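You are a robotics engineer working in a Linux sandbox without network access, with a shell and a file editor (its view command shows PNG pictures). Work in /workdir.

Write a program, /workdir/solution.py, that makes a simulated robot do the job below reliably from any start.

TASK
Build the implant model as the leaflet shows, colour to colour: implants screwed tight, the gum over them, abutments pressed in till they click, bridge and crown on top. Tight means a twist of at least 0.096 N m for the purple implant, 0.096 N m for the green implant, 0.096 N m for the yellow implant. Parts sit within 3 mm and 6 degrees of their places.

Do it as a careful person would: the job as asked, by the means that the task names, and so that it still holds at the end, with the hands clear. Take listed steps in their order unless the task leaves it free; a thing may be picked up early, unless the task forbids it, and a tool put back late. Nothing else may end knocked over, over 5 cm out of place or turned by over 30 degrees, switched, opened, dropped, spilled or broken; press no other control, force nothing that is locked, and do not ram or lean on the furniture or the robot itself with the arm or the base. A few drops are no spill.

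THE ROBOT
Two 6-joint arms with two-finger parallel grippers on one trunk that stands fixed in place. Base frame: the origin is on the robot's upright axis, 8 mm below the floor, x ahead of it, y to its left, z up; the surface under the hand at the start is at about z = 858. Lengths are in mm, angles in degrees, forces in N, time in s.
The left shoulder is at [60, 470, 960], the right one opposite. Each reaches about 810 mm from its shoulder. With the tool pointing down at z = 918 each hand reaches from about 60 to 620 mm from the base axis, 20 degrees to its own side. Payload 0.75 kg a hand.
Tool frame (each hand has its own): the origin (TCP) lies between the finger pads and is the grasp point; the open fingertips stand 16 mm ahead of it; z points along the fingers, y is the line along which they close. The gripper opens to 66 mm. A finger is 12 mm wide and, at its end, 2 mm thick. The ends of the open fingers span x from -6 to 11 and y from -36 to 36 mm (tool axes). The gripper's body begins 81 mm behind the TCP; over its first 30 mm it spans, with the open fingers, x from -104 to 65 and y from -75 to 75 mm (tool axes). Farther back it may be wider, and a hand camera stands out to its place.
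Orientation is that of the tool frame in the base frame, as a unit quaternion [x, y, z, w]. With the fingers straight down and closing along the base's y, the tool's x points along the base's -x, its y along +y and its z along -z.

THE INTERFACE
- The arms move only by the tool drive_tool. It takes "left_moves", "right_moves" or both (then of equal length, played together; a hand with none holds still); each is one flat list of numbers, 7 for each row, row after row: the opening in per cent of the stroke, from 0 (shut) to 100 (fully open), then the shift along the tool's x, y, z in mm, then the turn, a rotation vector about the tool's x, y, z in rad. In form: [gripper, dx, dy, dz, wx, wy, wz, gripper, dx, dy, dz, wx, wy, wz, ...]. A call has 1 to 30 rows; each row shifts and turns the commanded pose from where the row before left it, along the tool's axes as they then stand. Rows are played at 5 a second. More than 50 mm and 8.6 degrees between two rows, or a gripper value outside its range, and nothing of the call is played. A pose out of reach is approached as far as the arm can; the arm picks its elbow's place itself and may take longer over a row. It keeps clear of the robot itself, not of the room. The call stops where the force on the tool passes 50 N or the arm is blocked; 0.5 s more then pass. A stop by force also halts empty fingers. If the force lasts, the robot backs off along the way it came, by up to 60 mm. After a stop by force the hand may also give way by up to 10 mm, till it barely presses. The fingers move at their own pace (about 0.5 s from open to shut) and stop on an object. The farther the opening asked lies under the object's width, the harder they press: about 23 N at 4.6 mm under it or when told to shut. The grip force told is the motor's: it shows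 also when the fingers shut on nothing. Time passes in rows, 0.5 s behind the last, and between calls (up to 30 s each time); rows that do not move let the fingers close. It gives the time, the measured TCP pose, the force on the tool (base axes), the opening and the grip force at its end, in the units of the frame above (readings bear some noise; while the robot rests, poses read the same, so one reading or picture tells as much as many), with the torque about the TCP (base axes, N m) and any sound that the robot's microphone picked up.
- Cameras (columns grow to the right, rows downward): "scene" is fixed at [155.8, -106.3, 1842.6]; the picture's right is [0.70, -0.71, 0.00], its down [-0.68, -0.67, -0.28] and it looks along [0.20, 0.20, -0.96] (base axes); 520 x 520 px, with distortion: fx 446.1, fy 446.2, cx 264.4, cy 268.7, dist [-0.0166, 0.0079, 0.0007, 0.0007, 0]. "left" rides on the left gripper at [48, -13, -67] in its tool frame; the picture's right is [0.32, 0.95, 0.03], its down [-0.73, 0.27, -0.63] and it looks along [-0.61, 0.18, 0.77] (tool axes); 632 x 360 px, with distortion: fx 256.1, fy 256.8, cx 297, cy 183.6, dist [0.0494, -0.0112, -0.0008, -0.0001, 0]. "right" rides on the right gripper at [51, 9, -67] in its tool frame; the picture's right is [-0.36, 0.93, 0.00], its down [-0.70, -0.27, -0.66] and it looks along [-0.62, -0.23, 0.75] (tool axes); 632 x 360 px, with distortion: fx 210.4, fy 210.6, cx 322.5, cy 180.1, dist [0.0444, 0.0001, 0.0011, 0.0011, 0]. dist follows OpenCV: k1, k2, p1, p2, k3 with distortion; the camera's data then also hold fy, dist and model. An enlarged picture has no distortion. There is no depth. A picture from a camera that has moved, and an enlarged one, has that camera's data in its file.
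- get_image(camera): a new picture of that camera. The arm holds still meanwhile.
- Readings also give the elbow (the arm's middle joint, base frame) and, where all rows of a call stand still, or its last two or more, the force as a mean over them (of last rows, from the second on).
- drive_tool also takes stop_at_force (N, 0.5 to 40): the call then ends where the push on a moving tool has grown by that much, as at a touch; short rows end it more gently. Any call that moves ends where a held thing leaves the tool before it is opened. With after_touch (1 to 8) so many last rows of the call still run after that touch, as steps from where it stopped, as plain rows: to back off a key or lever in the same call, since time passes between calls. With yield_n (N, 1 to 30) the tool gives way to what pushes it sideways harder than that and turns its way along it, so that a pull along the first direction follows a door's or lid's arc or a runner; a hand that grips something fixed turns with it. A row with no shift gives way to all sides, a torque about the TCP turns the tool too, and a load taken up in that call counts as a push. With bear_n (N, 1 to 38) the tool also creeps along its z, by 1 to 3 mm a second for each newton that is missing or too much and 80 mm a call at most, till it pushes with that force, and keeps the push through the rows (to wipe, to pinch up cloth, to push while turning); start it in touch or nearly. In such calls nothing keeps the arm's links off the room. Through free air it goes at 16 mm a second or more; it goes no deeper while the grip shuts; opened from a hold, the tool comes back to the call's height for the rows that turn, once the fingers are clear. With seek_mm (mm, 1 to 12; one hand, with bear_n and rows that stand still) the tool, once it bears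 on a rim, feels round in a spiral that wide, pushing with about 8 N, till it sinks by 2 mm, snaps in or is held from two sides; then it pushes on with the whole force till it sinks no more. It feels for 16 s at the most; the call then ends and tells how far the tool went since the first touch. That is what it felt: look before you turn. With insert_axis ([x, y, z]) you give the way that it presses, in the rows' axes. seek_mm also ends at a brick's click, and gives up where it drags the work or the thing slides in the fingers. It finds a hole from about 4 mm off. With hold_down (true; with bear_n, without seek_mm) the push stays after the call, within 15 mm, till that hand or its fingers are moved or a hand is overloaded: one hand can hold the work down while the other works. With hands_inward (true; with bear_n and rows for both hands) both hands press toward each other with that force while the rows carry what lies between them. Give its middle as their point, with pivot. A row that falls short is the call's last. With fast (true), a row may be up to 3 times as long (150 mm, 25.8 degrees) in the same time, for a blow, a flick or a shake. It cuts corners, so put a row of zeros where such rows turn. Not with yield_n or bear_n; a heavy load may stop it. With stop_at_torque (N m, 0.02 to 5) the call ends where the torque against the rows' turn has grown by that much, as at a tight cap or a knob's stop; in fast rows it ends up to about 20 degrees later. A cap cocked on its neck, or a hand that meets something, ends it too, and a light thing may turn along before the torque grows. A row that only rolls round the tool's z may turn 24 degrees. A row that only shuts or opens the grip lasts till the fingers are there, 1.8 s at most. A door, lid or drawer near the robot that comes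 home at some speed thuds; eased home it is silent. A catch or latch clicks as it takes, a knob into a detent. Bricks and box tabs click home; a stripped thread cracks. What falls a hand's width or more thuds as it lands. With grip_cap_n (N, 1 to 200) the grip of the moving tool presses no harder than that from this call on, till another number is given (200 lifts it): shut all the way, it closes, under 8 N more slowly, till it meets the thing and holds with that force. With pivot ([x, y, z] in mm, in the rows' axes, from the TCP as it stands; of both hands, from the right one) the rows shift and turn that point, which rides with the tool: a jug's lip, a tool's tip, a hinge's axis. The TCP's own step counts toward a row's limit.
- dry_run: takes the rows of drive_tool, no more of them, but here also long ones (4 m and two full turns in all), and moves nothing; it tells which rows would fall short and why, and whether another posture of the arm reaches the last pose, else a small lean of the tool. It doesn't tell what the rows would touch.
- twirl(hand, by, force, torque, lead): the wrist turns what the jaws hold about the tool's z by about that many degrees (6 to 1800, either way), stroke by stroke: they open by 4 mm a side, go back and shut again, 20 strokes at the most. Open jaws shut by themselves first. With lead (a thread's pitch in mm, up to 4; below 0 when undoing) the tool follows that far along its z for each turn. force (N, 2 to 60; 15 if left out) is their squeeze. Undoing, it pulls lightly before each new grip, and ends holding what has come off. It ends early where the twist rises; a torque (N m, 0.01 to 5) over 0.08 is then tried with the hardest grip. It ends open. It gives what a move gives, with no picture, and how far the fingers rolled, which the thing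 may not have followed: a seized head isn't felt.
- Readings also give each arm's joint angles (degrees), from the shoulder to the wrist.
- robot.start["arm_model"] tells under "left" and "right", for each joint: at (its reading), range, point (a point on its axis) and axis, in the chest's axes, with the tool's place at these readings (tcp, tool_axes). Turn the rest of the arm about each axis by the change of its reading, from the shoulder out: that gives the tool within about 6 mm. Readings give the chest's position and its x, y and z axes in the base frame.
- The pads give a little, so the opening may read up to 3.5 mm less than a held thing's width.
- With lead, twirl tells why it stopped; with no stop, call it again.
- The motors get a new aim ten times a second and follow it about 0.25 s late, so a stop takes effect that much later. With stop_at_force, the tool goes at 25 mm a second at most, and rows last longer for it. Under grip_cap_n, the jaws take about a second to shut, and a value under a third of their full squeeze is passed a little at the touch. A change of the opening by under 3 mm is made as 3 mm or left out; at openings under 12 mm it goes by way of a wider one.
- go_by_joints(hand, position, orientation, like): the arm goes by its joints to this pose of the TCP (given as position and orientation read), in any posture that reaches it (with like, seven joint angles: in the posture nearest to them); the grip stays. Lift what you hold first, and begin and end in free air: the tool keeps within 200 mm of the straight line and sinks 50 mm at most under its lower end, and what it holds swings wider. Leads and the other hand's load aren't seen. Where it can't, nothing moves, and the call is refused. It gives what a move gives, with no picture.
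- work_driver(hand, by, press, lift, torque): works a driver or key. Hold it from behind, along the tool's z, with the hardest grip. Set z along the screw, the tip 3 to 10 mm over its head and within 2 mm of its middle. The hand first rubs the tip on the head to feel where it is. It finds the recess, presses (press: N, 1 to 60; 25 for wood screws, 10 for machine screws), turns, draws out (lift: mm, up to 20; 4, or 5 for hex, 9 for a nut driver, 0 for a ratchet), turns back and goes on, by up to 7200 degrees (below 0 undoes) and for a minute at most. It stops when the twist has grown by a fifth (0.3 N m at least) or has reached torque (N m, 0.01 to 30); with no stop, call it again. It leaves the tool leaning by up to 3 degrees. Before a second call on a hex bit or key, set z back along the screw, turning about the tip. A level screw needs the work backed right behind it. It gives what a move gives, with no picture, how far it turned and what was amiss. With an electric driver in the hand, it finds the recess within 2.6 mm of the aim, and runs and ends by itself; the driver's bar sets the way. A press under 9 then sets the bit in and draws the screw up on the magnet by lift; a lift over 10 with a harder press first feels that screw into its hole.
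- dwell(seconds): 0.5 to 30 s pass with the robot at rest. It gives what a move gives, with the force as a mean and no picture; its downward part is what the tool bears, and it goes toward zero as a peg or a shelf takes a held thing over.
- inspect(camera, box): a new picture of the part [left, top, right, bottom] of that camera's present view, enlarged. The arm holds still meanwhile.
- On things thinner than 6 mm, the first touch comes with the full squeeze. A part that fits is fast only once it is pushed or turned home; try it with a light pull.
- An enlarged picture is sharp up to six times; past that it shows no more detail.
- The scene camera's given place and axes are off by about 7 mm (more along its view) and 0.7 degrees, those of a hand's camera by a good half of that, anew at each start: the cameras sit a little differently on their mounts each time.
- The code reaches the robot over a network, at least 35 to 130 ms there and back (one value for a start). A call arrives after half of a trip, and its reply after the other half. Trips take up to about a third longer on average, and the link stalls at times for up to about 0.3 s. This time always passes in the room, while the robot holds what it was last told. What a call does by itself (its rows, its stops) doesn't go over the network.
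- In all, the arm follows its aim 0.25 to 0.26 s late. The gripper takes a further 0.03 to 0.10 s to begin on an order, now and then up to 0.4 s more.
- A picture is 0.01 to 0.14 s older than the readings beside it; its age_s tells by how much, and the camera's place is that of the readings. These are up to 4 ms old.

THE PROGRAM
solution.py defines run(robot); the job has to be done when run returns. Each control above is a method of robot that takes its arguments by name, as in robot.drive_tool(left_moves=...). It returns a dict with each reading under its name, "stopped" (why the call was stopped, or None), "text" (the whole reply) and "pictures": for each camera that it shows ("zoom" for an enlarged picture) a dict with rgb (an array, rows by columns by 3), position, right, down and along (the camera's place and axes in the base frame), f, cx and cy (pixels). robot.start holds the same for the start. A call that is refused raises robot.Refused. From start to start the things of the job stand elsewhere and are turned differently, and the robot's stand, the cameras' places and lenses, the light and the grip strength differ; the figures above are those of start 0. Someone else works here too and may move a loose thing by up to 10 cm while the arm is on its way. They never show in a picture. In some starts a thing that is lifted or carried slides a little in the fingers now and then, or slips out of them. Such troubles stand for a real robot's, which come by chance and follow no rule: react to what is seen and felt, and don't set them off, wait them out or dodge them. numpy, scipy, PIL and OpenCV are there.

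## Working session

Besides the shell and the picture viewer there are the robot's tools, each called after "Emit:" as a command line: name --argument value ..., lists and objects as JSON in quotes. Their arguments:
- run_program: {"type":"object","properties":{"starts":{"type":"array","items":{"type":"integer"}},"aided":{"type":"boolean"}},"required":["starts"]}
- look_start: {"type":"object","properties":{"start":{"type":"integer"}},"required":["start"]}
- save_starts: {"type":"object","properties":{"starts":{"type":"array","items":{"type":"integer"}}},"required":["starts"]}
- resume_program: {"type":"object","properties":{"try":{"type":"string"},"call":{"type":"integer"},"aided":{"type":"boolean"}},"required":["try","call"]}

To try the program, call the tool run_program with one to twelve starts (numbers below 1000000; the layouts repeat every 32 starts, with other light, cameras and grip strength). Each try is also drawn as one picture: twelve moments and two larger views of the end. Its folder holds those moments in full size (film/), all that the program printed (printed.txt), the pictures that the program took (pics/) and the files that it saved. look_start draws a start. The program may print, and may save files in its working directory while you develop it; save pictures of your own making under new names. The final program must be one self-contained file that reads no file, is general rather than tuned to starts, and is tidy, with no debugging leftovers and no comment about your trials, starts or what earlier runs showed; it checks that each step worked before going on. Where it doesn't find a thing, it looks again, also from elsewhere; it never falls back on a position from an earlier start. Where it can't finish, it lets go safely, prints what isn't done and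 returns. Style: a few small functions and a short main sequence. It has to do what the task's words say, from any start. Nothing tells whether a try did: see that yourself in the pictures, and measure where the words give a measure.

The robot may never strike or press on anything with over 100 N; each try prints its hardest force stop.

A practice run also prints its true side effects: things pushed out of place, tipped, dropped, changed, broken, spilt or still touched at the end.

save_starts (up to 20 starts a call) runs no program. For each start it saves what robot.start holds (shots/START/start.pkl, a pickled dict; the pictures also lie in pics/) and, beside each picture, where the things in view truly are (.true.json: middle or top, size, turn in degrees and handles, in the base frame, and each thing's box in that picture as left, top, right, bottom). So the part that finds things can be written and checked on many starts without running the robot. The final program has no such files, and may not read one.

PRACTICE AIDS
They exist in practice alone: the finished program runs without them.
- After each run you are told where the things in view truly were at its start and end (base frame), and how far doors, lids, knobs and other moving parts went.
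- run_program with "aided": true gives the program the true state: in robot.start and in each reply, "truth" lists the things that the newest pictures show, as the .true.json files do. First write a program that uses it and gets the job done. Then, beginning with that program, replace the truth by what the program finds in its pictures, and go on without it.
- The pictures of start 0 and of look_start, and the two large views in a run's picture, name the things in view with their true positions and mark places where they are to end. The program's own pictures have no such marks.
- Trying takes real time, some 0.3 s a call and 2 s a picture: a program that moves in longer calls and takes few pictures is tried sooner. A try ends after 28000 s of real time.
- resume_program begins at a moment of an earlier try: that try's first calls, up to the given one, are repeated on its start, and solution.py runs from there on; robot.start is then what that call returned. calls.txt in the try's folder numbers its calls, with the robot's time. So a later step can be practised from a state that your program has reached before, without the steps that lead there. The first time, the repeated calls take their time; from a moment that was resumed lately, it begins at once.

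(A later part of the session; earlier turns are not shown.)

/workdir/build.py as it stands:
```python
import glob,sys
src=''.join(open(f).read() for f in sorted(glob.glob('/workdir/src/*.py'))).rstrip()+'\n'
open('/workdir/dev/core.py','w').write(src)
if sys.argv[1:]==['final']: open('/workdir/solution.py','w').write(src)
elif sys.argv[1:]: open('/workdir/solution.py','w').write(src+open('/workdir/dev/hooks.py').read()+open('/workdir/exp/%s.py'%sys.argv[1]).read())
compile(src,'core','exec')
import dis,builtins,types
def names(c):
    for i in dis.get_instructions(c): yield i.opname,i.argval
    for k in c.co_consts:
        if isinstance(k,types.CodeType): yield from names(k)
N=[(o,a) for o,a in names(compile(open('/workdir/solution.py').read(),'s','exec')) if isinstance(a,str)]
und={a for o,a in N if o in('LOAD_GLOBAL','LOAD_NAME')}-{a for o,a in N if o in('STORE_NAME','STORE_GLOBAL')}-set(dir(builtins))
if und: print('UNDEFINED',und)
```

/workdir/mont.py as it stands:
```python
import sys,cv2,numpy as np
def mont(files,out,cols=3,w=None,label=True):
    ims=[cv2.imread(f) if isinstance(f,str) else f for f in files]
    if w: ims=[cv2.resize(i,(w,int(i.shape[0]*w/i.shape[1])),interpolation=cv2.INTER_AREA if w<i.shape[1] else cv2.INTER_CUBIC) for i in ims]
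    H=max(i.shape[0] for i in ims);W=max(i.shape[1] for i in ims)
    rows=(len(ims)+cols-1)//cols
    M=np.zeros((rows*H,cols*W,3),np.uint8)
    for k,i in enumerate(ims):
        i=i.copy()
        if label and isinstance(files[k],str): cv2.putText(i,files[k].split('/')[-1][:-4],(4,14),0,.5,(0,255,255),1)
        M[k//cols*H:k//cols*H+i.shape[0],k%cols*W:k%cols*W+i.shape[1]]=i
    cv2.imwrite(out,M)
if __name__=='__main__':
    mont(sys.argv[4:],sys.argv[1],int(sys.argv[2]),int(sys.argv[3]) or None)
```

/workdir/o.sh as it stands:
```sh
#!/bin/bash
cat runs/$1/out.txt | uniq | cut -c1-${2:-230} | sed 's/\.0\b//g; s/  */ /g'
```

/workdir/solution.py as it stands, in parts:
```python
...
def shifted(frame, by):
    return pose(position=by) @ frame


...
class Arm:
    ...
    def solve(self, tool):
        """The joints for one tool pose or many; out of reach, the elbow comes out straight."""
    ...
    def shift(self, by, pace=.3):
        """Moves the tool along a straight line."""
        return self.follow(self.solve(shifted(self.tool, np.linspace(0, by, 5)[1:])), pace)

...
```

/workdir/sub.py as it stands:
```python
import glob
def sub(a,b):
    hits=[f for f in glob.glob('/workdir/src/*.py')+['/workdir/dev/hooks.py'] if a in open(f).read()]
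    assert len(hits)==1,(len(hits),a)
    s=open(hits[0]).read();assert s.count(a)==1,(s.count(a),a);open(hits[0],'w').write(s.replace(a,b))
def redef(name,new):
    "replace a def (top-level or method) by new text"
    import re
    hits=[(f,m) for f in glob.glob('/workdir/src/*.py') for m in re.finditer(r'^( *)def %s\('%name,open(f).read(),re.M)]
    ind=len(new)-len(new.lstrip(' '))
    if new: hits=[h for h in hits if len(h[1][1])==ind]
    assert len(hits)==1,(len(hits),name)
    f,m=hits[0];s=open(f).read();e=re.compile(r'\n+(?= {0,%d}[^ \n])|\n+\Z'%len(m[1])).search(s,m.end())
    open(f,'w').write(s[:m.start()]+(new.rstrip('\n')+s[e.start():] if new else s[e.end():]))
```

```bash
cd /workdir; cat src/90_task.py exp/all.py dev/hooks.py
```

```text
# ---------------------------------------------------------------- the steps of the job

PITCH, THREAD, TIGHT = 4, 10.5, .3
ENTRY = {"implant": 0, "gum": HEAD_HEIGHT, "abutment": HEAD_HEIGHT, "bridge": 35, "crown": 35}
SEATED = {"implant": THREAD - SHANK_LENGTH, "gum": 0, "abutment": HEAD_HEIGHT - PIN_LENGTH, "bridge": 17, "crown": 17}
INSIDE = {"implant": 8, "gum": 10, "abutment": 4.5, "bridge": 14, "crown": 14}
PRESS_AT = {"gum": (5, 0, 15), "abutment": (0, 0, 30), "bridge": (0, 0, 26), "crown": (0, 0, 26)}


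def goal_of(bench, part):
    return bench.seat(part, max(SEATED[part.kind], -14))


def height(bench, part):
    """How far the part is above its seat."""
    return (inv(bench.seat(part, SEATED[part.kind])) @ part.place)[2, 3]


def unclicked(bench):
    """How many of the mounted abutments were not heard to click in, or were heard to pop out again."""
    mounted = sum(part.kind == "abutment" and part.level is not None for part in bench.things.values())
    return mounted - sum(arm.clicks for arm in bench.arms)


def press(bench, arm, part):
    """Pushes the held part down, an abutment till it clicks; tells whether it has found its way in."""
    clicks, snaps = arm.clicks, part.kind == "abutment"
    for force in range(0, 45 if snaps else 6, 3):
        if not arm.held or arm.clicks > clicks or not snaps and height(bench, part) < 1:
            break
        if force > 6 and height(bench, part) > INSIDE[part.kind]:
            break
        arm.push(3, part.middle())
    return arm.held and (arm.clicks > clicks or height(bench, part) < INSIDE[part.kind])


def fingertip_posture(bench, part, point):
    """The arm and its most upright posture that set the shut fingertips on a point of a part."""
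    for lean, arm, facing in itertools.product(range(0, 61, 10), bench.arms, (0, 90, -90, 45, -45)):
        tool = pose(turn(Z, heading(point - arm.shoulder)) @ turn(Y, 180 - lean) @ turn(Z, facing), point)
        joints = arm.solve(tool @ pose(position=(3 * np.sign(tool[2, 0].round(1)) - 4, 0, -16)))
        if joint_margin(joints) > 3 and bench.room(arm, joints[None], 0, [part, bench.jaw, *bench.arms])[0] > 4:
            return arm, joints
    raise Trouble(f"the {part.name} is out of reach for pressing")


def press_on(bench, part, most, along=0):
    """Presses on a part in its place with the shut fingertips, till a click or up to a force."""
    point = apply(goal_of(bench, part), (PRESS_AT[part.kind] + along * X) * part.scale)
    arm, joints = fingertip_posture(bench, part, point)
    park(bench, bench.other(arm))
    arm.opening, clicks = 0, arm.clicks
    if travel(bench, arm, arm.dipped(joints, -30)):
        arm.settle(arm.tool_at(arm.dipped(joints, -20)), [.7, .7, 3, 3, 3, 5], 16 * Z)
        arm.dip(20)
        for _ in range(0, most, 3):
            if arm.clicks == clicks and apply(arm.tool, 16 * Z)[2] > point[2] - 6:
                arm.push(3, point)
        arm.ease()
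        arm.dip(-30)


def sits(bench, arm, part):
    """Whether the part, now let go, is seen level on its seat."""
    view = arm.camera.look(part.corners(), 10).behind(bench.solids(part))
    place, score = refit(part, view, [1, 1, 2, 2, 2, 4])
    part.place = place if score > .4 else part.place
    off = min((gap(twin, part.place) for twin in twins(part, bench.seat(part, SEATED[part.kind]))), key=norm)
    return np.all(abs(off) < [5, 5, 2.2, 4, 4, 4])


def insert(bench, part, put):
    """Lowers the held part on to its place and lets go once it is in; tells whether it is."""
    arm = put.arm

    def above(clearance, aside=(0, 0, 0)):
        tool = tool_for(part, arm.grasp, bench.seat(part, ENTRY[part.kind] - 3), put.tool)
        return arm.dipped(arm.solve(shifted(tool, aside)), -3 - clearance)

    def beside():
        return max((above(32, side * part.round * put.tool[:3, 1]) for side in (-26, 26)), key=joint_margin)

    for aside in (0 * X, 0 * X, *turn(Z, [0, 180, 90, 270, 45, 225, 135, 315]) @ (1.6 * X)):
        if not (hover(bench, arm, beside) and check_hold(bench, arm) and arm.follow([above(28), above(5)], .3)):
            break
        arm.settle(arm.tool_at(above(5, aside)), [.5, .5, 2, 1.2, 1.2, 4 if part.round else .5], arm.grasp[:3, 3])
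        inside = arm.held and arm.dip(height(bench, part)) and press(bench, arm, part)
        arm.ease()
        if inside:
            let_go(arm, put.opening)
            return True
        arm.follow([above(12)], .2)
    return False


def on_head(arm, part, lean, rolls):
    """Postures that hold an implant's head, the hand leaning and rolled round the implant by these angles."""
    facings = pose(turn(Z, heading(part.middle() - arm.shoulder) - np.asarray(rolls)), part.place[:3, 3])
    return arm.solve(facings @ grasp(40 * part.scale * Z, 0, -lean, 0, 10.5))


def longest_stroke(bench, part):
    """The arm, its lean and the first and last angle of the longest free stroke round an implant."""
    found, rolls = [], np.arange(-160, 161, 4)
    for arm, lean in itertools.product(bench.arms, range(0, 46, 5)):
        postures = on_head(arm, part, lean, rolls)
        barred = rolls[(joint_margin(postures) < 0) | (bench.room(arm, postures, 34, [part, *bench.arms])[0] < 1)]
        first, last = max(barred[barred <= 0], default=-164) + 4, min(barred[barred >= 0], default=164) - 4
        if last - first > 30:
            found.append((last - first - 2 * lean, arm, lean, first, last))
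    if not found:
        raise Trouble(f"the {part.name} is out of reach for turning")
    return max(found, key=lambda stroke: stroke[0])[1:]


def twist(arm):
    return -np.dot(arm.reply[f"{arm.name}_moment"], arm.tool[:3, 2])


def stroke(bench, arm, part, lean, roll, last):
    """Turns the gripped implant on, in ever smaller steps as it comes home; tells whether it is tight."""
    firm, felt = False, 0
    while roll < last:
        near = part.level < 2.5 - SHANK_LENGTH
        step = min(48 if not near else 8 if not firm else 1.5 if felt < TIGHT else .7, last - roll)
        bench.fix(part, max(part.level - PITCH * step / 360, -SHANK_LENGTH))
        if not arm.follow(on_head(arm, part, lean, np.linspace(roll, roll + step, 7)[1:]), .8) or arm.width < 15:
            break
        if firm and (min(felt, twist(arm)) > TIGHT or twist(arm) > 1.3 * TIGHT):
            return True
        roll, felt = roll + step, twist(arm)
        if near and felt > .6 * TIGHT and not firm:
            firm = arm.grip(0)
        elif firm and felt < .25 * TIGHT:
            firm = not arm.grip(0, 12)
    return False


def tighten(bench, part):
    """Screws an implant in, stroke by stroke, until the wrist feels it tight."""
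    arm, lean, first, last = longest_stroke(bench, part)
    park(bench, bench.other(arm))
    arm.opening = 34
    for _ in range(1500 // (last - first) + 1):
        if not hover(bench, arm, lambda: arm.dipped(on_head(arm, part, lean, first), -HOVER)):
            break
        descend(arm, arm.tool_at(on_head(arm, part, lean, first)), HOVER, 1.5)
        gripped = arm.grip(0, 12) and abs(arm.width - 24 * part.scale + .7) < 2
        tight = gripped and stroke(bench, arm, part, lean, first, last)
        let_go(arm, 34, HOVER)
        if tight or not gripped:
            return tight
    return False


def screw_in(bench, part):
    """Tells whether the implant got tight, or else that it isn't in its hole after all."""
    for attempt in range(4):
        if tighten(bench, part):
            return True
        if attempt and part.level == SEATED[part.kind]:
            return False
        refresh(bench, bench.jaw)
    raise Trouble(f"the {part.name} did not get tight")


def secure(bench, arm, part):
    """Finishes a part that has been put in its place; tells whether it is tight, clicked in or right down."""
    if part.round:
        bench.fix(part, SEATED[part.kind])
        if unclicked(bench) > 0:
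            press_on(bench, part, 48)
        done = screw_in(bench, part) if part.kind == "implant" else unclicked(bench) <= 0
        part.level = None
        return done
    if sits(bench, arm, part):
        return True
    viewpoint = arm.joints
    press_on(bench, part, 15)
    part.place, arm.opening = shifted(part.place, -height(bench, part) * Z), WIDEST
    park(bench, bench.other(arm))
    return travel(bench, arm, viewpoint) and sits(bench, arm, part)


def clear_way(bench, part, eager):
    """Takes away what lies on the part, or stands too near for a good grasp; tells whether something was moved."""
    for other in bench.loose(part):
        outside = abs(apply(inv(part.place), other.middle()))[:2] > part.shape.half[:2]
        if part.kind == "gum" and other.round and not outside.any():
            if shift_by_plan(bench, other, lambda: plan_move(bench, other, goal_of(bench, other), direct=False)):
                return True
    take = plan_move(bench, part, goal_of(bench, part))[0]
    return (eager or take is None or take.score < -7.5) and make_room(bench, part)


def mount(bench, part):
    """Gets a part on to its place from wherever it lies, by way of the table if it needs another grasp."""
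    for attempt in range(16):
        refresh(bench, part)
        goal = goal_of(bench, part)
        put = not clear_way(bench, part, attempt > 5) and fetch(bench, part, lambda: plan_move(bench, part, goal))
        if put and put.place is not goal:
            set_down(bench, put)
        elif put and insert(bench, part, put) and secure(bench, put.arm, part):
            return bench.fix(part, -SHANK_LENGTH if part.kind == "implant" else SEATED[part.kind])
        put_away(bench)
    raise Trouble(f"the {part.name} would not go on its place")


def click_again(bench, teeth):
    """Presses on the teeth, over their abutments, if one of these has popped out meanwhile."""
    for along in (-42, 42, -42, 42) if teeth.kind == "bridge" else (0, 0):
        if unclicked(bench) > 0:
            press_on(bench, teeth, 48, along)
    if unclicked(bench) > 0:
        print(f"An abutment under the {teeth.name} has not clicked in again.")


def run(robot):
    bench = Bench(robot)
    steps = [f"{c} implant" for c in COLOURS] + ["gum"] + [f"{c} abutment" for c in COLOURS] + ["bridge", "crown"]
    try:
        prepare(bench)
        while steps:
            part = bench.things[steps[0]]
            mount(bench, part)
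            if part.colour == "ivory":
                click_again(bench, part)
            steps.pop(0)
    except (Trouble, robot.Refused) as trouble:
        print(f"Stopped: {trouble}. Not done: {', '.join(steps)}.")
    with contextlib.suppress(Trouble, robot.Refused):
        put_away(bench)
        park(bench)

def quiet(name,good=True):
    def f(*a,o=globals()[name],**k):
        r=o(*a,**k)
        if bool(r)!=good: print('%s[%d %.0fs] %s%s ->'%(' '*DEPTH[0],SPY.n,SPY.clock,name,short(a)),r)
        return r
    globals()[name]=f
for n in ('glimpse','travel','check_hold','descend','take_up','sight'): quiet(n)
trace('longest_stroke','sweep','press','sits','plan_aside','press_on');after('sits',lambda b,a,p:print('   sits',short(inv(b.seat(p,0))@p.place)));quiet('search')
_short=short
def short(v):
    if isinstance(v,Reach): return '<%.1f %s %s t%.0f o%.0f w%.0f>'%(v.score,v.arm.name,v.tool[:3,3].round(),180-angle(v.tool[:3,2],Z),v.opening,v.width)
    return _short(v)
_pm=plan_move
def plan_move(b,p,g,**k):
    t=time.time();r=_pm(b,p,g,**k)
    if sys._getframe(1).f_code.co_name=='clear_way' and r[0] and r[0].score>-7.5: return r
    print('  [%d] plan'%SPY.n,short(p.place),short(r),'GOAL' if r[1] and r[1].place is g else 'stage','%.1fs'%(time.time()-t));return r
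trace('tighten','insert','set_down','mount',enter=True)
after('press',lambda b,a,p:st(a,'pressed'))
after('check_hold',lambda b,a:print('   [%d] grasp'%SPY.n,short(a.grasp),a.width))
TW={};_tw=twist
after('twist',lambda a:TW.update({SPY.n:round(100*_tw(a))}))
def ts(b,p): print('   tw',*list(TW.values())[-25:],'level',p.level);TW.clear()
after('tighten',ts)
after('refresh',lambda b,p:(compare(b,[p.name]),snapshot(b)))
after('prepare',lambda b:(print('scale',b.jaw.scale),compare(b)))
_refit=refit
def refit(t,v,slack,axes=np.eye(3)):
    start=t.place;r=_refit(t,v,slack,axes);who=sys._getframe(1).f_code.co_name
    if who!='glimpse' and r[1]<.7: print('   [%d] low score'%SPY.n,who,round(r[1],2))
    if t.colour=='ivory' or r[1]<.8:
        pickle.dump(dict(name=t.name,scale=t.scale,who=who,rgb=np.float16(v.rgb),camera=v.camera,f=v.f,centre=v.centre,start=start,slack=slack,axes=axes,result=r,
          blockers=[([(p.corners,p.colour,p.sign) for p in s.pieces],pl) for s,pl in v.blockers]),open('fits/%04d_%s.pkl'%(SPY.n,t.kind),'wb'))
    return r
def verdict(b):
    overview(b);T=SPY.T;j=T.get('jawbone model')
    if not j: return
    s=j['size'][0]/210;R=turn(Z,j['yaw']);bad=[]
    for n,t in b.things.items():
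        if t.kind not in SEATED: continue
        r=T.get(TRUE.get(n,n))
        if not r: bad.append(n+' unseen');continue
        x={"gum": 0, "bridge": 21, "crown": -63}.get(t.kind, HOLE_X.get(t.colour));z=57+dict(implant=-8,gum=7.5,abutment=20,bridge=33.5,crown=33.5)[t.kind]-28.5
        e=(np.array(r['centre'])-j['centre'])@R-s*np.array([x,0,z]);print('  V',n,e,r['tilt'],wrap(r['yaw']-j['yaw']))
        if norm(e)>2.5 or r['tilt']>3: bad.append(n)
    print('VERDICT',bad or 'OK',unclicked(b));print('VERDICT',len(bad) or 'OK',unclicked(b),file=sys.__stdout__)
_run=run;_Bench=Bench;RESUME=None
def run(robot):
    robot=begin(robot)
    class Bn(_Bench):
        def __new__(c,r):
            global B;globals()['Bench']=_Bench;B=restore(r,RESUME) if RESUME else _Bench(r);return B
    globals()['Bench']=Bn
    if RESUME:
        m=mount
        globals().update(prepare=lambda b:0,mount=lambda b,p:p.level is None and m(b,p))
    try: _run(robot)
    except Exception: print(traceback.format_exc())
    verdict(B);print('real',time.time()-robot.t0)

# ======== DEV HOOKS
import sys,time,pickle,os,traceback
np.set_printoptions(precision=1,suppress=True,linewidth=200)
class Spy:
    def __init__(s,robot):
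        s.robot=robot;s.n=0;s.start=robot.start;s.Refused=robot.Refused;s.T={};s.clock=0;s.see(robot.start);s.t0=time.time();s.pic=0;s.log=open('moves.txt','w',buffering=1)
    def see(s,r):
        s.T.update({t['name']:t for t in r.get('truth') or []});s.clock=r.get('clock',s.clock)
    def __getattr__(s,name):
        def f(**k):
            s.n+=1;r=getattr(s.robot,name)(**k);s.see(r);s.pic+=name in('inspect','get_image')
            extra=[l for l in r['text'].split('\n') if l and not l.startswith(('clock','left_','right_','chest','left joints','right joints'))] if name not in('inspect','get_image') else []
            h=k.get('hand') or ('left' if 'left_moves' in k else 'right' if 'right_moves' in k else None)
            if h: print(s.n,sys._getframe(2).f_code.co_name,sys._getframe(3).f_code.co_name,h[0],r[h+'_position'],np.delete(r[h+'_joint angles'],2),r[h+'_gripper_width'],'F',r[h+'_contact_force'],r[h+'_moment'],file=s.log)
            if extra or r['stopped']: print('   <%d %s>'%(s.n,name),r['stopped'] or '','' if r['stopped'] else ' | '.join(extra)[:200])
            return r
        return f
SPY=None
def short(v):
    if isinstance(v,(Thing,Arm,Camera)): return v.name
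    if isinstance(v,np.ndarray) and v.shape==(4,4): return '%s t%.1f/%.0f h%.1f'%(v[:3,3],angle(v[:3,2],Z),heading(v[:3,2]),heading(v[:3,0]))
    if isinstance(v,float): return '%.2f'%v
    if isinstance(v,(Bench,View)): return ''
    if isinstance(v,(tuple,list)): return '('+' '.join(short(x) for x in v[:9]).strip()+')'
    return str(v)[:90]
DEPTH=[0]
def trace(*names,enter=False):
    for name in names:
        owner,_,n=name.rpartition('.')
        if not owner and n not in globals(): continue
        f=getattr(globals()[owner],n) if owner else globals()[n]
        def g(*a,f=f,n=n,**k):
            head=lambda:'%s[%d %.0fs] %s%s'%(' '*DEPTH[0],SPY.n,SPY.clock,n,short(a))
            if enter: print(head())
            DEPTH[0]+=1
            try: r=f(*a,**k)
            except Exception as e: print(' '*DEPTH[0],n,'RAISED',repr(e)[:200]);raise
            finally: DEPTH[0]-=1
            if not enter: print(head(),'->',short(r))
            elif r is not None: print(' '*DEPTH[0],n,'->',short(r))
            return r
        setattr(globals()[owner],n,g) if owner else globals().update({n:g})
def drawn(v,items):
    im=np.ascontiguousarray(np.uint8(np.clip(v.rgb[:,:,::-1],0,255)))
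    for sh,T in items:
        for u in v.project(apply(T,sh.between(outline(sh,T,v)[0]))): cv2.circle(im,(int(u[0]*16),int(u[1]*16)),16,(0,0,255),-1,cv2.LINE_AA,4)
    return im
_fit=Thing.fit;BEST={}
def fit_hook(self,start,view,*a):
    r=_fit(self,start,view,*a);key='fits/%04d_%s.jpg'%(SPY.n,self.name.replace(' ','_'))
    if r[1]>=BEST.get(key,0):
        BEST[key]=r[1];im=drawn(view,[(self.shapes[-1],r[0])]);cv2.putText(im,'%.2f'%r[1],(4,im.shape[0]-8),0,.8,(0,0,255),2);cv2.imwrite(key,im)
    return r
Thing.fit=fit_hook
TRUE={'jaw':'jawbone model','gum':'gum mask','bridge':'dental bridge','crown':'single crown','tall stand':'implant stand','low stand':'abutment stand','leaflet':'implant model leaflet'}
def compare(b,names=None):
    j=SPY.T.get('jawbone model');o=b.jaw.middle()-j['centre'] if j else np.zeros(3)
    for n,t in b.things.items():
        if names and n not in names: continue
        r=SPY.T.get(TRUE.get(n,n))
        print('  =',n,None if t.place is None else short(t.place),*(['| err',None if t.place is None else t.middle()-o-r['centre'],'true',r['centre'],r['tilt'],r['yaw']] if r else []))
def snapshot(b):
    st=dict(table=b.table,things={n:{k:v for k,v in vars(t).items() if k not in('shape','shapes','models','attitudes','odd')} for n,t in b.things.items()},
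      cams=[(c.mount,c.whites,c.whole) for c in [a.camera for a in b.arms]+[b.scene]],
      arms=[dict({k:getattr(a,k) for k in('offsets','slack','opening','grasp','aim','clicks')},held=a.held and a.held.name) for a in b.arms],
      reply={k:v for a in b.arms for k,v in a.reply.items() if k.startswith(a.name)},n=SPY.n,T=SPY.T,extra={},homes={t.name:p for t,p in b.homes.items()},top=b.top.corners)
    pickle.dump(st,open('state_%d.pkl'%SPY.n,'wb'));print('SNAPSHOT',SPY.n)
def restore(robot,path):
    st=pickle.load(open(path,'rb'));robot.start={**st['reply'],'pictures':dict(zip(('left','right','scene'),[c[2] for c in st['cams']]))};robot.n=st['n'];robot.T={**st['T'],**robot.T}
    robot.start['clock']=0;b=Bench(robot);b.table=st['table'];b.top=Piece(st['top']);b.homes={b.things[n]:p for n,p in st.get('homes',{}).items()}
    for n,d in st['things'].items(): vars(b.things[n]).update(d);b.things[n].resize(d['scale'])
    if b.things['gum'].level is not None: b.fix(b.things['gum'],0)
    for c,d in zip([a.camera for a in b.arms]+[b.scene],st['cams']): c.mount,c.whites=d[:2]
    for a,d in zip(b.arms,st['arms']): vars(a).update(d);a.held=b.things.get(d['held']);a.note(robot.start)
    return b
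def begin(robot):
    global SPY
    sys.stdout=open('out.txt','w',buffering=1);os.makedirs('fits',exist_ok=True);SPY=Spy(robot);return SPY
def st(arm,tag=''): print('   ',tag,SPY.n,'tool',short(arm.tool),'lag',np.round(arm.aim+arm.offsets-arm.joints,1),'w',arm.width,'F',arm.reply[arm.name+'_contact_force'],arm.reply[arm.name+'_moment'],arm.held and short(inv(B.seat(arm.held,0))@arm.held.place) or '')
def tr(b,*names):
    b.scene.look(b.jaw.corners(),20)
    print('    T',*[(n,r['centre'],r['tilt'],r['yaw']) for n in ('jaw',)+names for r in [SPY.T[TRUE.get(n,n)]]])
def after(name,f):
    owner,_,n=name.rpartition('.');o=getattr(globals()[owner],n) if owner else globals()[n]
    def g(*a,**k):
        r=o(*a,**k);f(*a);return r
    setattr(globals()[owner],n,g) if owner else globals().update({n:g})
```

```bash
cd /workdir; python - <<'EOF'
from sub import *
sub("self.solve(shifted(self.tool, np.linspace(0, by, 5)[1:]))","[self.solve(shifted(self.tool, step)) for step in np.linspace(0, by, 5)[1:]]")
EOF
python build.py all; grep -n "def shift" -A3 solution.py | head -20
```

```text
38:def shifted(frame, by):
39-    return pose(position=by) @ frame
40-
41-
--
708:    def shift(self, by, pace=.3):
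709-        """Moves the tool along a straight line."""
710-        return self.follow([self.solve(shifted(self.tool, step)) for step in np.linspace(0, by, 5)[1:]], pace)
711-
--
1392:def shift_by_plan(bench, thing, plan):
1393-    if put := fetch(bench, thing, plan):
1394-        set_down(bench, put)
1395-    return put is not None
```

Emit:
run_program --starts '[1,4,9]' --aided true

```text
start 1: the program ran to its end; ended at 1899 s after 954 calls; force stops 0; side effects: none; picture: runs/027_start1/film.png
truly, at the start (base frame, mm): gum mask middle [354.0, -387.0, 865.0], turned -18.0 degrees; single crown middle [406.0, 127.0, 874.0], turned -45.0 degrees; dental bridge middle [409.0, 293.0, 874.0], turned 14.0 degrees; purple implant middle [270.0, 131.0, 868.0], turned -137.0 degrees; green implant middle [328.0, 121.0, 868.0], turned 149.0 degrees; yellow implant middle [462.0, 166.0, 867.0], turned -92.0 degrees; green abutment middle [381.0, -357.0, 867.0], turned -141.0 degrees; yellow abutment middle [471.0, -69.0, 867.0], turned 42.0 degrees; purple abutment middle [298.0, -370.0, 877.0], turned 166.0 degrees; abutment stand middle [382.0, -305.0, 867.0], turned -93.0 degrees; jawbone model middle [353.0, -148.0, 885.0], turned -92.0 degrees; end lamp lower arm middle [626.0, -268.0, 1135.0], turned to 0.0 degrees (shut -30.0, open 30.0); end lamp swivel middle [594.0, -289.0, 903.0], turned to 0.0 degrees (shut -70.0, open 70.0); teaching lamp lower arm middle [671.0, 526.0, 1119.0], turned to 0.0 degrees (shut -30.0, open 30.0); teaching lamp swivel middle [618.0, 504.0, 903.0], turned to -0.0 degrees (shut -70.0, open 70.0); implant stand middle [372.0, 24.0, 875.0], turned -89.0 degrees
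truly, at the end (base frame, mm): gum mask middle [350.0, -147.0, 920.0], turned -91.0 degrees; single crown middle [406.0, 127.0, 874.0], turned -45.0 degrees; dental bridge middle [409.0, 293.0, 874.0], turned 14.0 degrees; purple implant middle [351.0, -126.0, 905.0], turned 55.0 degrees; green implant middle [348.0, -207.0, 905.0], turned 125.0 degrees; yellow implant middle [352.0, -86.0, 905.0], turned 171.0 degrees; green abutment middle [381.0, -357.0, 867.0], turned -141.0 degrees; yellow abutment middle [437.0, -41.0, 867.0], turned 144.0 degrees; purple abutment middle [351.0, -85.0, 935.0], turned 74.0 degrees; jawbone model middle [350.0, -147.0, 885.0], turned -92.0 degrees; abutment stand middle [382.0, -305.0, 867.0], turned -93.0 degrees; implant stand middle [372.0, 24.0, 875.0], turned -89.0 degrees
truly, parts that move: end lamp lower arm turns from -30 (shut) to 30 (open) degrees: 0 at the start, 0 to 0 on the way, 0 at the end; end lamp swivel turns from -70 (shut) to 70 (open) degrees: 0 at the start, 0 to 0 on the way, 0 at the end; teaching lamp lower arm turns from -30 (shut) to 30 (open) degrees: 0 at the start, 0 to 0 on the way, 0 at the end; teaching lamp swivel turns from -70 (shut) to 70 (open) degrees: -0 at the start, -0 to -0 on the way, -0 at the end; syringe screw plunger turns from 0 (shut) to 360 (open) degrees: -0 at the start, -0 to -0 on the way, -0 at the end; syringe screw plunger turns from 0 (shut) to 360 (open) degrees: -0 at the start, -0 to -0 on the way, -0 at the end; syringe screw plunger turns from 0 (shut) to 360 (open) degrees: -0 at the start, -0 to -0 on the way, -0 at the end
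VERDICT 5 0

start 4: the program ran to its end; ended at 1459 s after 917 calls; force stops 0; side effects: none; picture: runs/027_start4/film.png
truly, at the start (base frame, mm): gum mask middle [405.0, -242.0, 859.0], turned -21.0 degrees; single crown middle [471.0, 443.0, 868.0], turned -104.0 degrees; dental bridge middle [350.0, 362.0, 868.0], turned 80.0 degrees; purple implant middle [522.0, 182.0, 862.0], turned -169.0 degrees; green implant middle [501.0, 268.0, 862.0], turned 35.0 degrees; yellow implant middle [495.0, 40.0, 861.0], turned -77.0 degrees; green abutment middle [545.0, -67.0, 861.0], turned -134.0 degrees; yellow abutment middle [475.0, -202.0, 866.0], turned -1.0 degrees; purple abutment middle [508.0, -131.0, 861.0], turned -110.0 degrees; abutment stand middle [407.0, -128.0, 861.0], turned -93.0 degrees; jawbone model middle [401.0, 33.0, 880.0], turned -92.0 degrees; implant stand middle [425.0, 197.0, 869.0], turned -89.0 degrees; end lamp lower arm middle [670.0, -91.0, 1129.0], turned to 0.0 degrees (shut -30.0, open 30.0); end lamp swivel middle [638.0, -110.0, 897.0], turned to 0.0 degrees (shut -70.0, open 70.0); implant model leaflet middle [657.0, 168.0, 978.0], turned -96.0 degrees
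truly, at the end (base frame, mm): gum mask middle [401.0, 34.0, 915.0], turned -92.0 degrees; single crown middle [403.0, 96.0, 941.0], turned 88.0 degrees; dental bridge middle [400.0, 13.0, 941.0], turned -92.0 degrees; purple implant middle [401.0, 54.0, 900.0], turned -93.0 degrees; green implant middle [398.0, -29.0, 900.0], turned 12.0 degrees; yellow implant middle [403.0, 95.0, 900.0], turned 56.0 degrees; implant stand middle [390.0, 201.0, 869.0], turned -89.0 degrees; abutment stand middle [407.0, -128.0, 861.0], turned -93.0 degrees; jawbone model middle [401.0, 33.0, 880.0], turned -92.0 degrees
truly, parts that move: end lamp lower arm turns from -30 (shut) to 30 (open) degrees: 0 at the start, 0 to 0 on the way, 0 at the end; end lamp swivel turns from -70 (shut) to 70 (open) degrees: 0 at the start, 0 to 0 on the way, 0 at the end; syringe screw plunger turns from 0 (shut) to 360 (open) degrees: 0 at the start, 0 to 0 on the way, 0 at the end; teaching lamp swivel turns from -70 (shut) to 70 (open) degrees: -0 at the start, -0 to -0 on the way, -0 at the end; syringe screw plunger turns from 0 (shut) to 360 (open) degrees: 0 at the start, 0 to 0 on the way, 0 at the end; syringe screw plunger turns from 0 (shut) to 360 (open) degrees: 0 at the start, 0 to 0 on the way, 0 at the end
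VERDICT OK 0

start 9: the program ran to its end; ended at 1386 s after 815 calls; force stops 0; side effects: none; picture: runs/027_start9/film.png
truly, at the start (base frame, mm): gum mask middle [376.0, -290.0, 855.0], turned -8.0 degrees; single crown middle [501.0, 162.0, 863.0], turned 143.0 degrees; dental bridge middle [506.0, 310.0, 863.0], turned 151.0 degrees; purple implant middle [446.0, 226.0, 858.0], turned -121.0 degrees; green implant middle [525.0, -96.0, 858.0], turned 73.0 degrees; yellow implant middle [387.0, 83.0, 857.0], turned 112.0 degrees; green abutment middle [535.0, 32.0, 862.0], turned 146.0 degrees; yellow abutment middle [346.0, -100.0, 862.0], turned -85.0 degrees; purple abutment middle [317.0, -282.0, 860.0], turned 88.0 degrees; abutment stand middle [412.0, -224.0, 871.0], turned -137.0 degrees; jawbone model middle [429.0, -60.0, 875.0], turned -101.0 degrees; implant stand middle [476.0, 99.0, 865.0], turned -101.0 degrees; end lamp lower arm middle [678.0, -223.0, 1125.0], turned to 0.0 degrees (shut -30.0, open 30.0); end lamp swivel middle [644.0, -238.0, 893.0], turned to 0.0 degrees (shut -70.0, open 70.0)
truly, at the end (base frame, mm): gum mask middle [429.0, -60.0, 909.0], turned -101.0 degrees; single crown middle [439.0, 0.0, 934.0], turned 80.0 degrees; dental bridge middle [425.0, -80.0, 934.0], turned 79.0 degrees; purple implant middle [432.0, -40.0, 895.0], turned -134.0 degrees; yellow implant middle [439.0, -1.0, 895.0], turned 155.0 degrees; green abutment middle [418.0, -119.0, 922.0], turned 40.0 degrees; yellow abutment middle [439.0, -1.0, 922.0], turned 67.0 degrees; purple abutment middle [432.0, -40.0, 922.0], turned -12.0 degrees; abutment stand middle [412.0, -224.0, 871.0], turned -137.0 degrees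; jawbone model middle [429.0, -60.0, 875.0], turned -100.0 degrees
truly, parts that move: end lamp lower arm turns from -30 (shut) to 30 (open) degrees: 0 at the start, 0 to 0 on the way, 0 at the end; end lamp swivel turns from -70 (shut) to 70 (open) degrees: 0 at the start, 0 to 0 on the way, 0 at the end; syringe screw plunger turns from 0 (shut) to 360 (open) degrees: 0 at the start, 0 to 0 on the way, 0 at the end
VERDICT OK 0
```

```bash
cd /workdir; ./o.sh 027_start1 | grep -v -e SNAPSHOT -e ' V ' | sed -n '/mount(yellow abutment/,$p' | head -70; ./o.sh 027_start1 | head -22
```

```text
[553 896s] mount(yellow abutment)
 = yellow abutment [478.9 -74.8 871.6] t107/171 h-13.6 | err [ 0.1 -1.9 -6.8] true [471, -69, 867] 103 42
 [561] plan [478.9 -74.8 871.6] t107/171 h-13.6 (<-4.2 right [453. -68. 874.] t22 o27 w13> <-1 right [460. -62. 875.] t13 o27 w13>) stage 10.6s
 [563] plan [480.4 -74.8 869.2] t102.5/171 h-9.8 (<-0.9 right [454. -71. 873.] t12 o27 w13> <-0.1 right [460. -62. 874.] t13 o27 w13>) stage 8.6s
 [570] grasp [24.8 -0.1 10.2] t89.5/-180 h-3.2 11.9
 [570 946s] set_down(<-0.1 right [460. -62. 874.] t13 o27 w13>)
 [573] grasp [24.6 -0.2 12.3] t93/180 h-178.4 11.9
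 = yellow abutment [458.7 -34.5 868.2] t99.8/-83 h94.7 | err [ 1.2 -1.8 -8.5] true [465, -45, 867] 103 147
 [582] plan [458.7 -34.5 868.2] t99.8/-83 h94.7 (<-0 right [462. -61. 873.] t10 o27 w13> <-0.3 right [435. -54. 874.] t13 o27 w13>) stage 10.2s
 [584] plan [458.8 -35.8 867.3] t102.4/-84 h94.6 (<1.9 right [462. -62. 871.] t12 o27 w13> <-0.3 right [435. -54. 874.] t13 o27 w13>) stage 8.6s
 [595] grasp [24.7 -0.3 10.8] t90.1/180 h144.8 11.9
 [595 1016s] set_down(<-0.3 right [435. -54. 874.] t13 o27 w13>)
 [597] grasp [24.7 -0.3 10.9] t90.2/180 h173.6 11.9
 = yellow abutment [432.5 -28.6 868.6] t103/-86 h95.9 | err [ 1.4 -1.7 -8.9] true [438, -39, 867] 103 144
 [606] plan [432.5 -28.6 868.6] t103/-86 h95.9 (<-1.4 right [434. -55. 872.] t13 o27 w13> <-0.3 right [435. -54. 874.] t13 o27 w13>) stage 11.6s
 [608] plan [432.4 -28.8 867.4] t102.6/-86 h90.9 (<0.1 right [434. -55. 871.] t13 o27 w13> <1.7 right [435. -54. 874.] t13 o27 w13>) stage 9.7s
 [620] grasp [24.3 -0.2 11.2] t91.6/-180 h172.9 11.9
 [620 1083s] set_down(<1.7 right [435. -54. 874.] t13 o27 w13>)
 [622] grasp [24.3 -0.2 11.2] t91.6/-180 h173.7 11.9
 = yellow abutment [430.3 -29.8 868.7] t102.8/-86 h95.9 | err [ 1.1 -1. -8.7] true [436, -41, 867] 103 144
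 [631] plan [430.3 -29.8 868.7] t102.8/-86 h95.9 (<0.2 right [432. -56. 872.] t13 o27 w13> <1.7 right [435. -54. 874.] t13 o27 w13>) stage 10.9s
 [633] plan [429.9 -30.2 867.5] t102.7/-86 h97.3 (<-0.9 right [432. -57. 871.] t13 o27 w13> <1.7 right [435. -54. 874.] t13 o27 w13>) stage 9.7s
 [645] grasp [24.7 -0.5 10.8] t90.7/179 h-113 11.9
 [645 1148s] set_down(<1.7 right [435. -54. 874.] t13 o27 w13>)
 [647] grasp [24.7 -0.6 10.9] t90.8/179 h-114.2 11.9
 = yellow abutment [432.5 -29.5 868.8] t102.6/-86 h102.1 | err [ 1.3 -1.7 -8.6] true [438, -40, 867] 103 144
 [656] plan [432.5 -29.5 868.8] t102.6/-86 h102.1 (<0.8 right [434. -56. 873.] t13 o27 w13> <1.7 right [435. -54. 874.] t13 o27 w13>) stage 11.3s
 [658] plan [432.3 -29.7 867.5] t102.6/-86 h107.1 (<-0.2 right [434. -56. 871.] t13 o27 w13> <1.7 right [435. -54. 874.] t13 o27 w13>) stage 9.7s
 [670] grasp [25.5 -0.3 12.3] t92.4/180 h-122.9 11.9
 [670 1214s] set_down(<1.7 right [435. -54. 874.] t13 o27 w13>)
 [672] grasp [25.4 -0.2 12.5] t92.4/-180 h-123.5 11.9
 = yellow abutment [432.7 -26. 868.3] t103.2/-86 h108.9 | err [ 1.4 -1.2 -9.2] true [438, -37, 867] 103 144
 [681] plan [432.7 -26. 868.3] t103.2/-86 h108.9 (<0.9 right [434. -52. 872.] t13 o27 w13> <1.7 right [435. -54. 874.] t13 o27 w13>) stage 11.0s
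 [683] plan [432.2 -26.5 867.4] t102.6/-86 h108.7 (<0.8 right [434. -53. 871.] t13 o27 w13> <1.7 right [435. -54. 874.] t13 o27 w13>) stage 9.3s
 [695] grasp [25. -0.2 11.2] t91.2/-180 h-107.4 11.9
 [695 1279s] set_down(<1.7 right [435. -54. 874.] t13 o27 w13>)
 [697] grasp [25. -0.2 11.3] t91.4/-180 h-109.4 11.9
 = yellow abutment [432.9 -27.8 868.9] t102.9/-86 h109.4 | err [ 1.6 -1.9 -8.5] true [438, -38, 867] 103 144
 [706] plan [432.9 -27.8 868.9] t102.9/-86 h109.4 (<1.1 right [435. -54. 873.] t13 o27 w13> <1.7 right [435. -54. 874.] t13 o27 w13>) stage 11.0s
 [708] plan [433. -28.4 867.2] t102.6/-86 h108.5 (<0.2 right [435. -55. 871.] t13 o27 w13> <1.7 right [435. -54. 874.] t13 o27 w13>) stage 9.7s
 [721] grasp [24.9 -0.3 12. ] t92/-180 h-114.5 11.9
 [721 1345s] set_down(<1.7 right [435. -54. 874.] t13 o27 w13>)
 [723] grasp [24.9 -0.3 12.1] t92.1/-180 h-115.1 11.9
 = yellow abutment [431.7 -28.9 868.3] t103/-86 h113.6 | err [ 1.6 -2. -9.2] true [437, -39, 867] 103 145
 [732] plan [431.7 -28.9 868.3] t103/-86 h113.6 (<0.1 right [434. -55. 872.] t13 o27 w13> <1.7 right [435. -54. 874.] t13 o27 w13>) stage 10.8s
 [734] plan [431.5 -29. 867.5] t102.6/-86 h112.1 (<-0.2 right [434. -55. 871.] t13 o27 w13> <1.7 right [435. -54. 874.] t13 o27 w13>) stage 9.1s
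 [746] grasp [25.5 -0.4 11.7] t91.4/180 h-111.6 11.9
 [746 1410s] set_down(<1.7 right [435. -54. 874.] t13 o27 w13>)
 [748] grasp [25.4 -0.4 11.9] t91.5/180 h-113.2 11.9
 = yellow abutment [432.6 -27.2 868.7] t103.2/-86 h110.8 | err [ 1.4 -1.3 -8.8] true [438, -38, 867] 103 144
 [757] plan [432.6 -27.2 868.7] t103.2/-86 h110.8 (<0.8 right [434. -54. 872.] t13 o27 w13> <1.7 right [435. -54. 874.] t13 o27 w13>) stage 10.6s
 [759] plan [432.5 -27.4 867.4] t102.6/-86 h119.3 (<0.6 right [434. -54. 871.] t13 o27 w13> <1.7 right [435. -54. 874.] t13 o27 w13>) stage 9.1s
 [771] grasp [24.2 0. 10.7] t90.8/-179 h-96.6 11.9
 [771 1473s] set_down(<1.7 right [435. -54. 874.] t13 o27 w13>)
 [773] grasp [24.2 0.1 10.7] t90.7/-179 h-95.9 11.9
 = yellow abutment [424.2 -31.5 870.3] t103.3/-80 h94.8 | err [ 0.4 -1.5 -7.3] true [432, -42, 867] 104 73
 [783] plan [424.2 -31.5 870.3] t103.3/-80 h94.8 (<-0.7 right [429. -58. 874.] t13 o27 w13> <1.7 right [435. -54. 874.] t13 o27 w13>) stage 10.6s
 [785] plan [425.1 -31.6 868.7] t103.1/-80 h88.9 (<-1.9 right [430. -58. 872.] t13 o27 w13> <1.7 right [435. -54. 874.] t13 o27 w13>) stage 9.2s
 [793] grasp [25.6 -0.5 11. ] t90.6/179 h100.8 11.9
 [793 1533s] set_down(<1.7 right [435. -54. 874.] t13 o27 w13>)
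 [795] grasp [25.6 -0.6 11.2] t90.6/179 h101.5 11.9
 = yellow abutment [437.7 -31.6 870.2] t103/-92 h106.3 | err [ 0.1 -1.8 -7.3] true [443, -42, 867] 103 139
 [805] plan [437.7 -31.6 870.2] t103/-92 h106.3 (<1.9 right [437. -58. 874.] t13 o27 w13> <1.7 right [435. -54. 874.] t13 o27 w13>) stage 9.8s
 [807] plan [438.6 -32.1 867.7] t102.6/-92 h99.7 (<1.4 right [438. -58. 872.] t13 o27 w13> <1.7 right [435. -54. 874.] t13 o27 w13>) stage 7.9s
 [821] grasp [25.4 -0. 11.7] t91.4/-179 h-119.4 11.9
 [821 1597s] set_down(<1.7 right [435. -54. 874.] t13 o27 w13>)
 [823] grasp [25.4 -0. 11.8] t91.5/-179 h-119.5 11.9
 = yellow abutment [432.7 -29.4 868.5] t103.1/-86 h104.3 | err [ 1.5 -1.6 -9. ] true [438, -40, 867] 103 144
 [832] plan [432.7 -29.4 868.5] t103.1/-86 h104.3 (<0.3 right [434. -56. 872.] t13 o27 w13> <-0.1 right [460. -62. 874.] t13 o27 w13>) stage 9.6s
 [834] plan [432.1 -29.8 867.5] t102.7/-86 h107.7 (<-0.2 right [434. -56. 871.] t13 o27 w13> <-0.1 right [460. -62. 874.] t13 o27 w13>) stage 7.7s
scale 0.9621927678360863
 = jaw [ 347.1 -149.9 857.3] t0/0 h-92.4 | err [0. 0. 0.] true [353, -148, 885] 0 -92
 = leaflet [608.3 -17.8 859.8] t0.2/-69 h-95.4 | err [ 1.9 -3.3 2. ] true [613, -13, 986] 0 -95
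 = gum [ 344.9 -388.7 857.8] t0.3/145 h-18.7 | err [-3.2 0.2 0.3] true [354, -387, 865] 0 -18
 = bridge [406.5 288. 857.6] t0.6/90 h-166.2 | err [ 3.5 -2.9 -0.2] true [409, 293, 874] 0 14
 = crown [401.1 122.6 857.4] t0.3/14 h-46.4 | err [ 1.1 -2.5 -0.1] true [406, 127, 874] 0 -45
 = tall stand [374.2 21.8 857.8] t1/-94 h-179.6 | err [ 8.1 -0.6 0.4] true [372, 24, 875] 0 -89
 = low stand [ 373.8 -307.2 857.5] t0.1/-170 h176.4 | err [-2.3 -0.3 0.4] true [382, -305, 867] 0 -93
 = first lamp [ 584.1 -292.7 857.5] t0.3/-6 h152.9
 = second lamp [616.6 497.1 857.6] t0.4/10 h-137
 = yellow implant [456.2 141.1 862.7] t77.3/82 h88.5 | err [ 3.1 -2.5 0.6] true [462, 166, 867] 79 -92
 = yellow abutment [478.9 -74.9 871.5] t106.7/171 h-14.5 | err [ 0.1 -1.9 0.6] true [471, -69, 867] 103 42
 = purple implant [276. 110.4 864.5] t81.6/115 h124.8 | err [ 3.2 0.3 -0.1] true [270, 131, 868] 81 -137
 = purple abutment [ 285.1 -385.6 875.5] t117/67 h-106.5 | err [-1.9 -1.9 -7.8] true [298, -370, 877] 90 166
 = green implant [305.5 125.4 864.9] t82/-20 h-45.2 | err [ 3.1 -0.9 0.1] true [328, 121, 868] 83 149
 = green abutment [ 362.3 -348.5 870.1] t102.4/-48 h132.2 | err [-3.4 -0.2 0.3] true [381, -357, 867] 103 -141
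[85 104s] mount(yellow implant)
 = yellow implant [456.2 141.1 862.7] t77.3/82 h88.5 | err [ 3.1 -2.5 0.6] true [462, 166, 867] 79 -92
SNAPSHOT 91
 [91] plan [456.2 141.1 862.7] t77.3/82 h88.5 (<-0.4 left [462. 181. 874.] t32 o37 w23> <-0.8 left [349. -87. 941.] t45 o31 w23>) GOAL 1.5s
 [93] plan [455.7 141.8 861.3] t80/82 h90.5 (<1.7 left [462. 182. 871.] t28 o37 w23> <-1.1 left [347. -89. 941.] t52 o31 w23>) GOAL 1.5s
 [100] grasp [31.2 0.4 28.4] t128.9/180 h177.7 21.8
```

```bash
cd /workdir; ./o.sh 027_start1 | grep -v -e SNAPSHOT | tail -22; ./o.sh 027_start1 | grep -v -e SNAPSHOT -e ' V ' | sed -n '/mount(gum/,/mount(yellow abut/p'; ls runs/027_start1
```

```text
 [919] grasp [25.8 -0.5 12.2] t91.7/179 h-105.6 11.9
 [919 1828s] set_down(<1.7 right [435. -54. 874.] t13 o27 w13>)
 [921] grasp [25.8 -0.6 12.4] t91.8/179 h-106.2 11.9
 = yellow abutment [433.6 -27.8 868.1] t102.8/-86 h120.9 | err [ 1.5 -1.9 -9.4] true [439, -38, 867] 103 145
 [930] plan [433.6 -27.8 868.1] t102.8/-86 h120.9 (<0.7 right [436. -54. 872.] t13 o27 w13> <1.7 right [435. -54. 874.] t13 o27 w13>) stage 8.2s
 [932] plan [433.4 -28.1 867.4] t102.6/-86 h120 (<0.3 right [435. -54. 871.] t13 o27 w13> <1.7 right [435. -54. 874.] t13 o27 w13>) stage 7.4s
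 [944] grasp [24.5 -0.3 11.1] t91.1/180 h-100.5 11.9
 [944 1886s] set_down(<1.7 right [435. -54. 874.] t13 o27 w13>)
 [946] grasp [24.4 -0.3 11.2] t91.1/180 h-100.3 11.9
 mount RAISED Trouble('the yellow abutment would not go on its place')
Stopped: the yellow abutment would not go on its place. Not done: yellow abutment, purple abutment, green abutment, bridge, crown.
 V gum [0. 0. 0.2] 0 1
 V bridge [-462.1 43.6 -70.9] 0 106
 V crown [-214.9 46.4 -70.9] 0 47
 V yellow implant [-0.1 -0.1 0.2] 0 -97
 V yellow abutment [-48.1 83.2 -64.9] 103 -124
 V purple implant [-0.7 0.3 0.2] 0 147
 V purple abutment [-41.7 -1.2 3.1] 103 166
 V green implant [-0.9 0.1 0.2] 0 -143
 V green abutment [147.9 38.3 -64.9] 103 -49
VERDICT ['bridge', 'crown', 'yellow abutment', 'purple abutment', 'green abutment'] 0
real 2562.7561552524567
[513 842s] mount(gum)
 = gum [ 344.9 -388.7 857.8] t0.3/145 h-18.7 | err [-3.2 0.3 0. ] true [354, -387, 865] 0 -18
 [521] plan [ 285.2 -385.7 875.2] t116/67 h-99.1 (None None) stage 2.0s
 [521] plan [ 344.9 -388.7 857.8] t0.3/145 h-18.7 (<-2 right [ 310. -377. 875.] t0 o60 w46> <-3 right [ 346. -112. 930.] t0 o54 w46>) GOAL 0.4s
 [523] plan [ 344. -389.2 857. ] t0.1/60 h-18.8 (<-0 right [ 309. -377. 875.] t0 o60 w46> <-3 right [ 346. -112. 930.] t0 o54 w46>) GOAL 0.3s
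 [530] grasp [-37.8 -0.2 16.3] t179.2/-30 h-179.9 45.8
 [530 864s] insert(gum <-3 right [ 346. -112. 930.] t0 o54 w46>)
 [532 868s] glimpse(right jaw) -> False
 [533 868s] glimpse(right jaw) -> False
 [535 870s] glimpse(right jaw) -> False
 [537 872s] glimpse(right jaw) -> False
 [541] grasp [-37.9 -0.2 16.3] t179.3/-21 h-179.9 45.8
 [549 891s] press(right gum) -> True
 pressed 549 tool [ 346.9 -110.7 929.6] t178.8/177 h87.9 lag [0. 0.3 0. 0.1 0. 0.2] w 45.8 F [-0.4, 0.1, 8.1] [-0.01, 0.06, -0.02] [-0.3 0.7 0.9] t1/128 h0
 insert -> True
 [553 896s] sits(right gum) -> True
 sits [-0.1 0.4 0.1] t0.1/-32 h0.3
[553 896s] mount(yellow abutment)
calls.txt
film
film.png
fits
moves.txt
out.txt
pics
printed.txt
solution.py
state_229.pkl
state_380.pkl
state_521.pkl
state_561.pkl
state_582.pkl
state_606.pkl
state_631.pkl
state_656.pkl
state_681.pkl
state_706.pkl
state_732.pkl
state_757.pkl
state_783.pkl
state_805.pkl
state_832.pkl
state_857.pkl
state_882.pkl
state_906.pkl
state_91.pkl
state_930.pkl
```

```bash
cd /workdir; ls runs/027_start1/fits | grep -e purple_ab -e 053 -e 055; python mont.py tmp/m.png 3 500 $(ls runs/027_start1/fits/*purple_ab*.jpg | head -3) runs/027_start1/fits/0523*.jpg runs/027_start1/fits/0532*.jpg runs/027_start1/fits/0535*.jpg
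```

```text
0053_jaw.jpg
0055_jaw.jpg
0084_purple_abutment.jpg
0091_purple_abutment.jpg
0229_purple_abutment.jpg
0380_purple_abutment.jpg
0521_purple_abutment.jpg
0530_gum.jpg
0532_jaw.jpg
0532_jaw.pkl
0533_jaw.jpg
0533_jaw.pkl
0535_jaw.jpg
0535_jaw.pkl
0537_jaw.jpg
0537_jaw.pkl
0539_jaw.jpg
0553_gum.jpg
0559_low_stand.jpg
0561_purple_abutment.jpg
```

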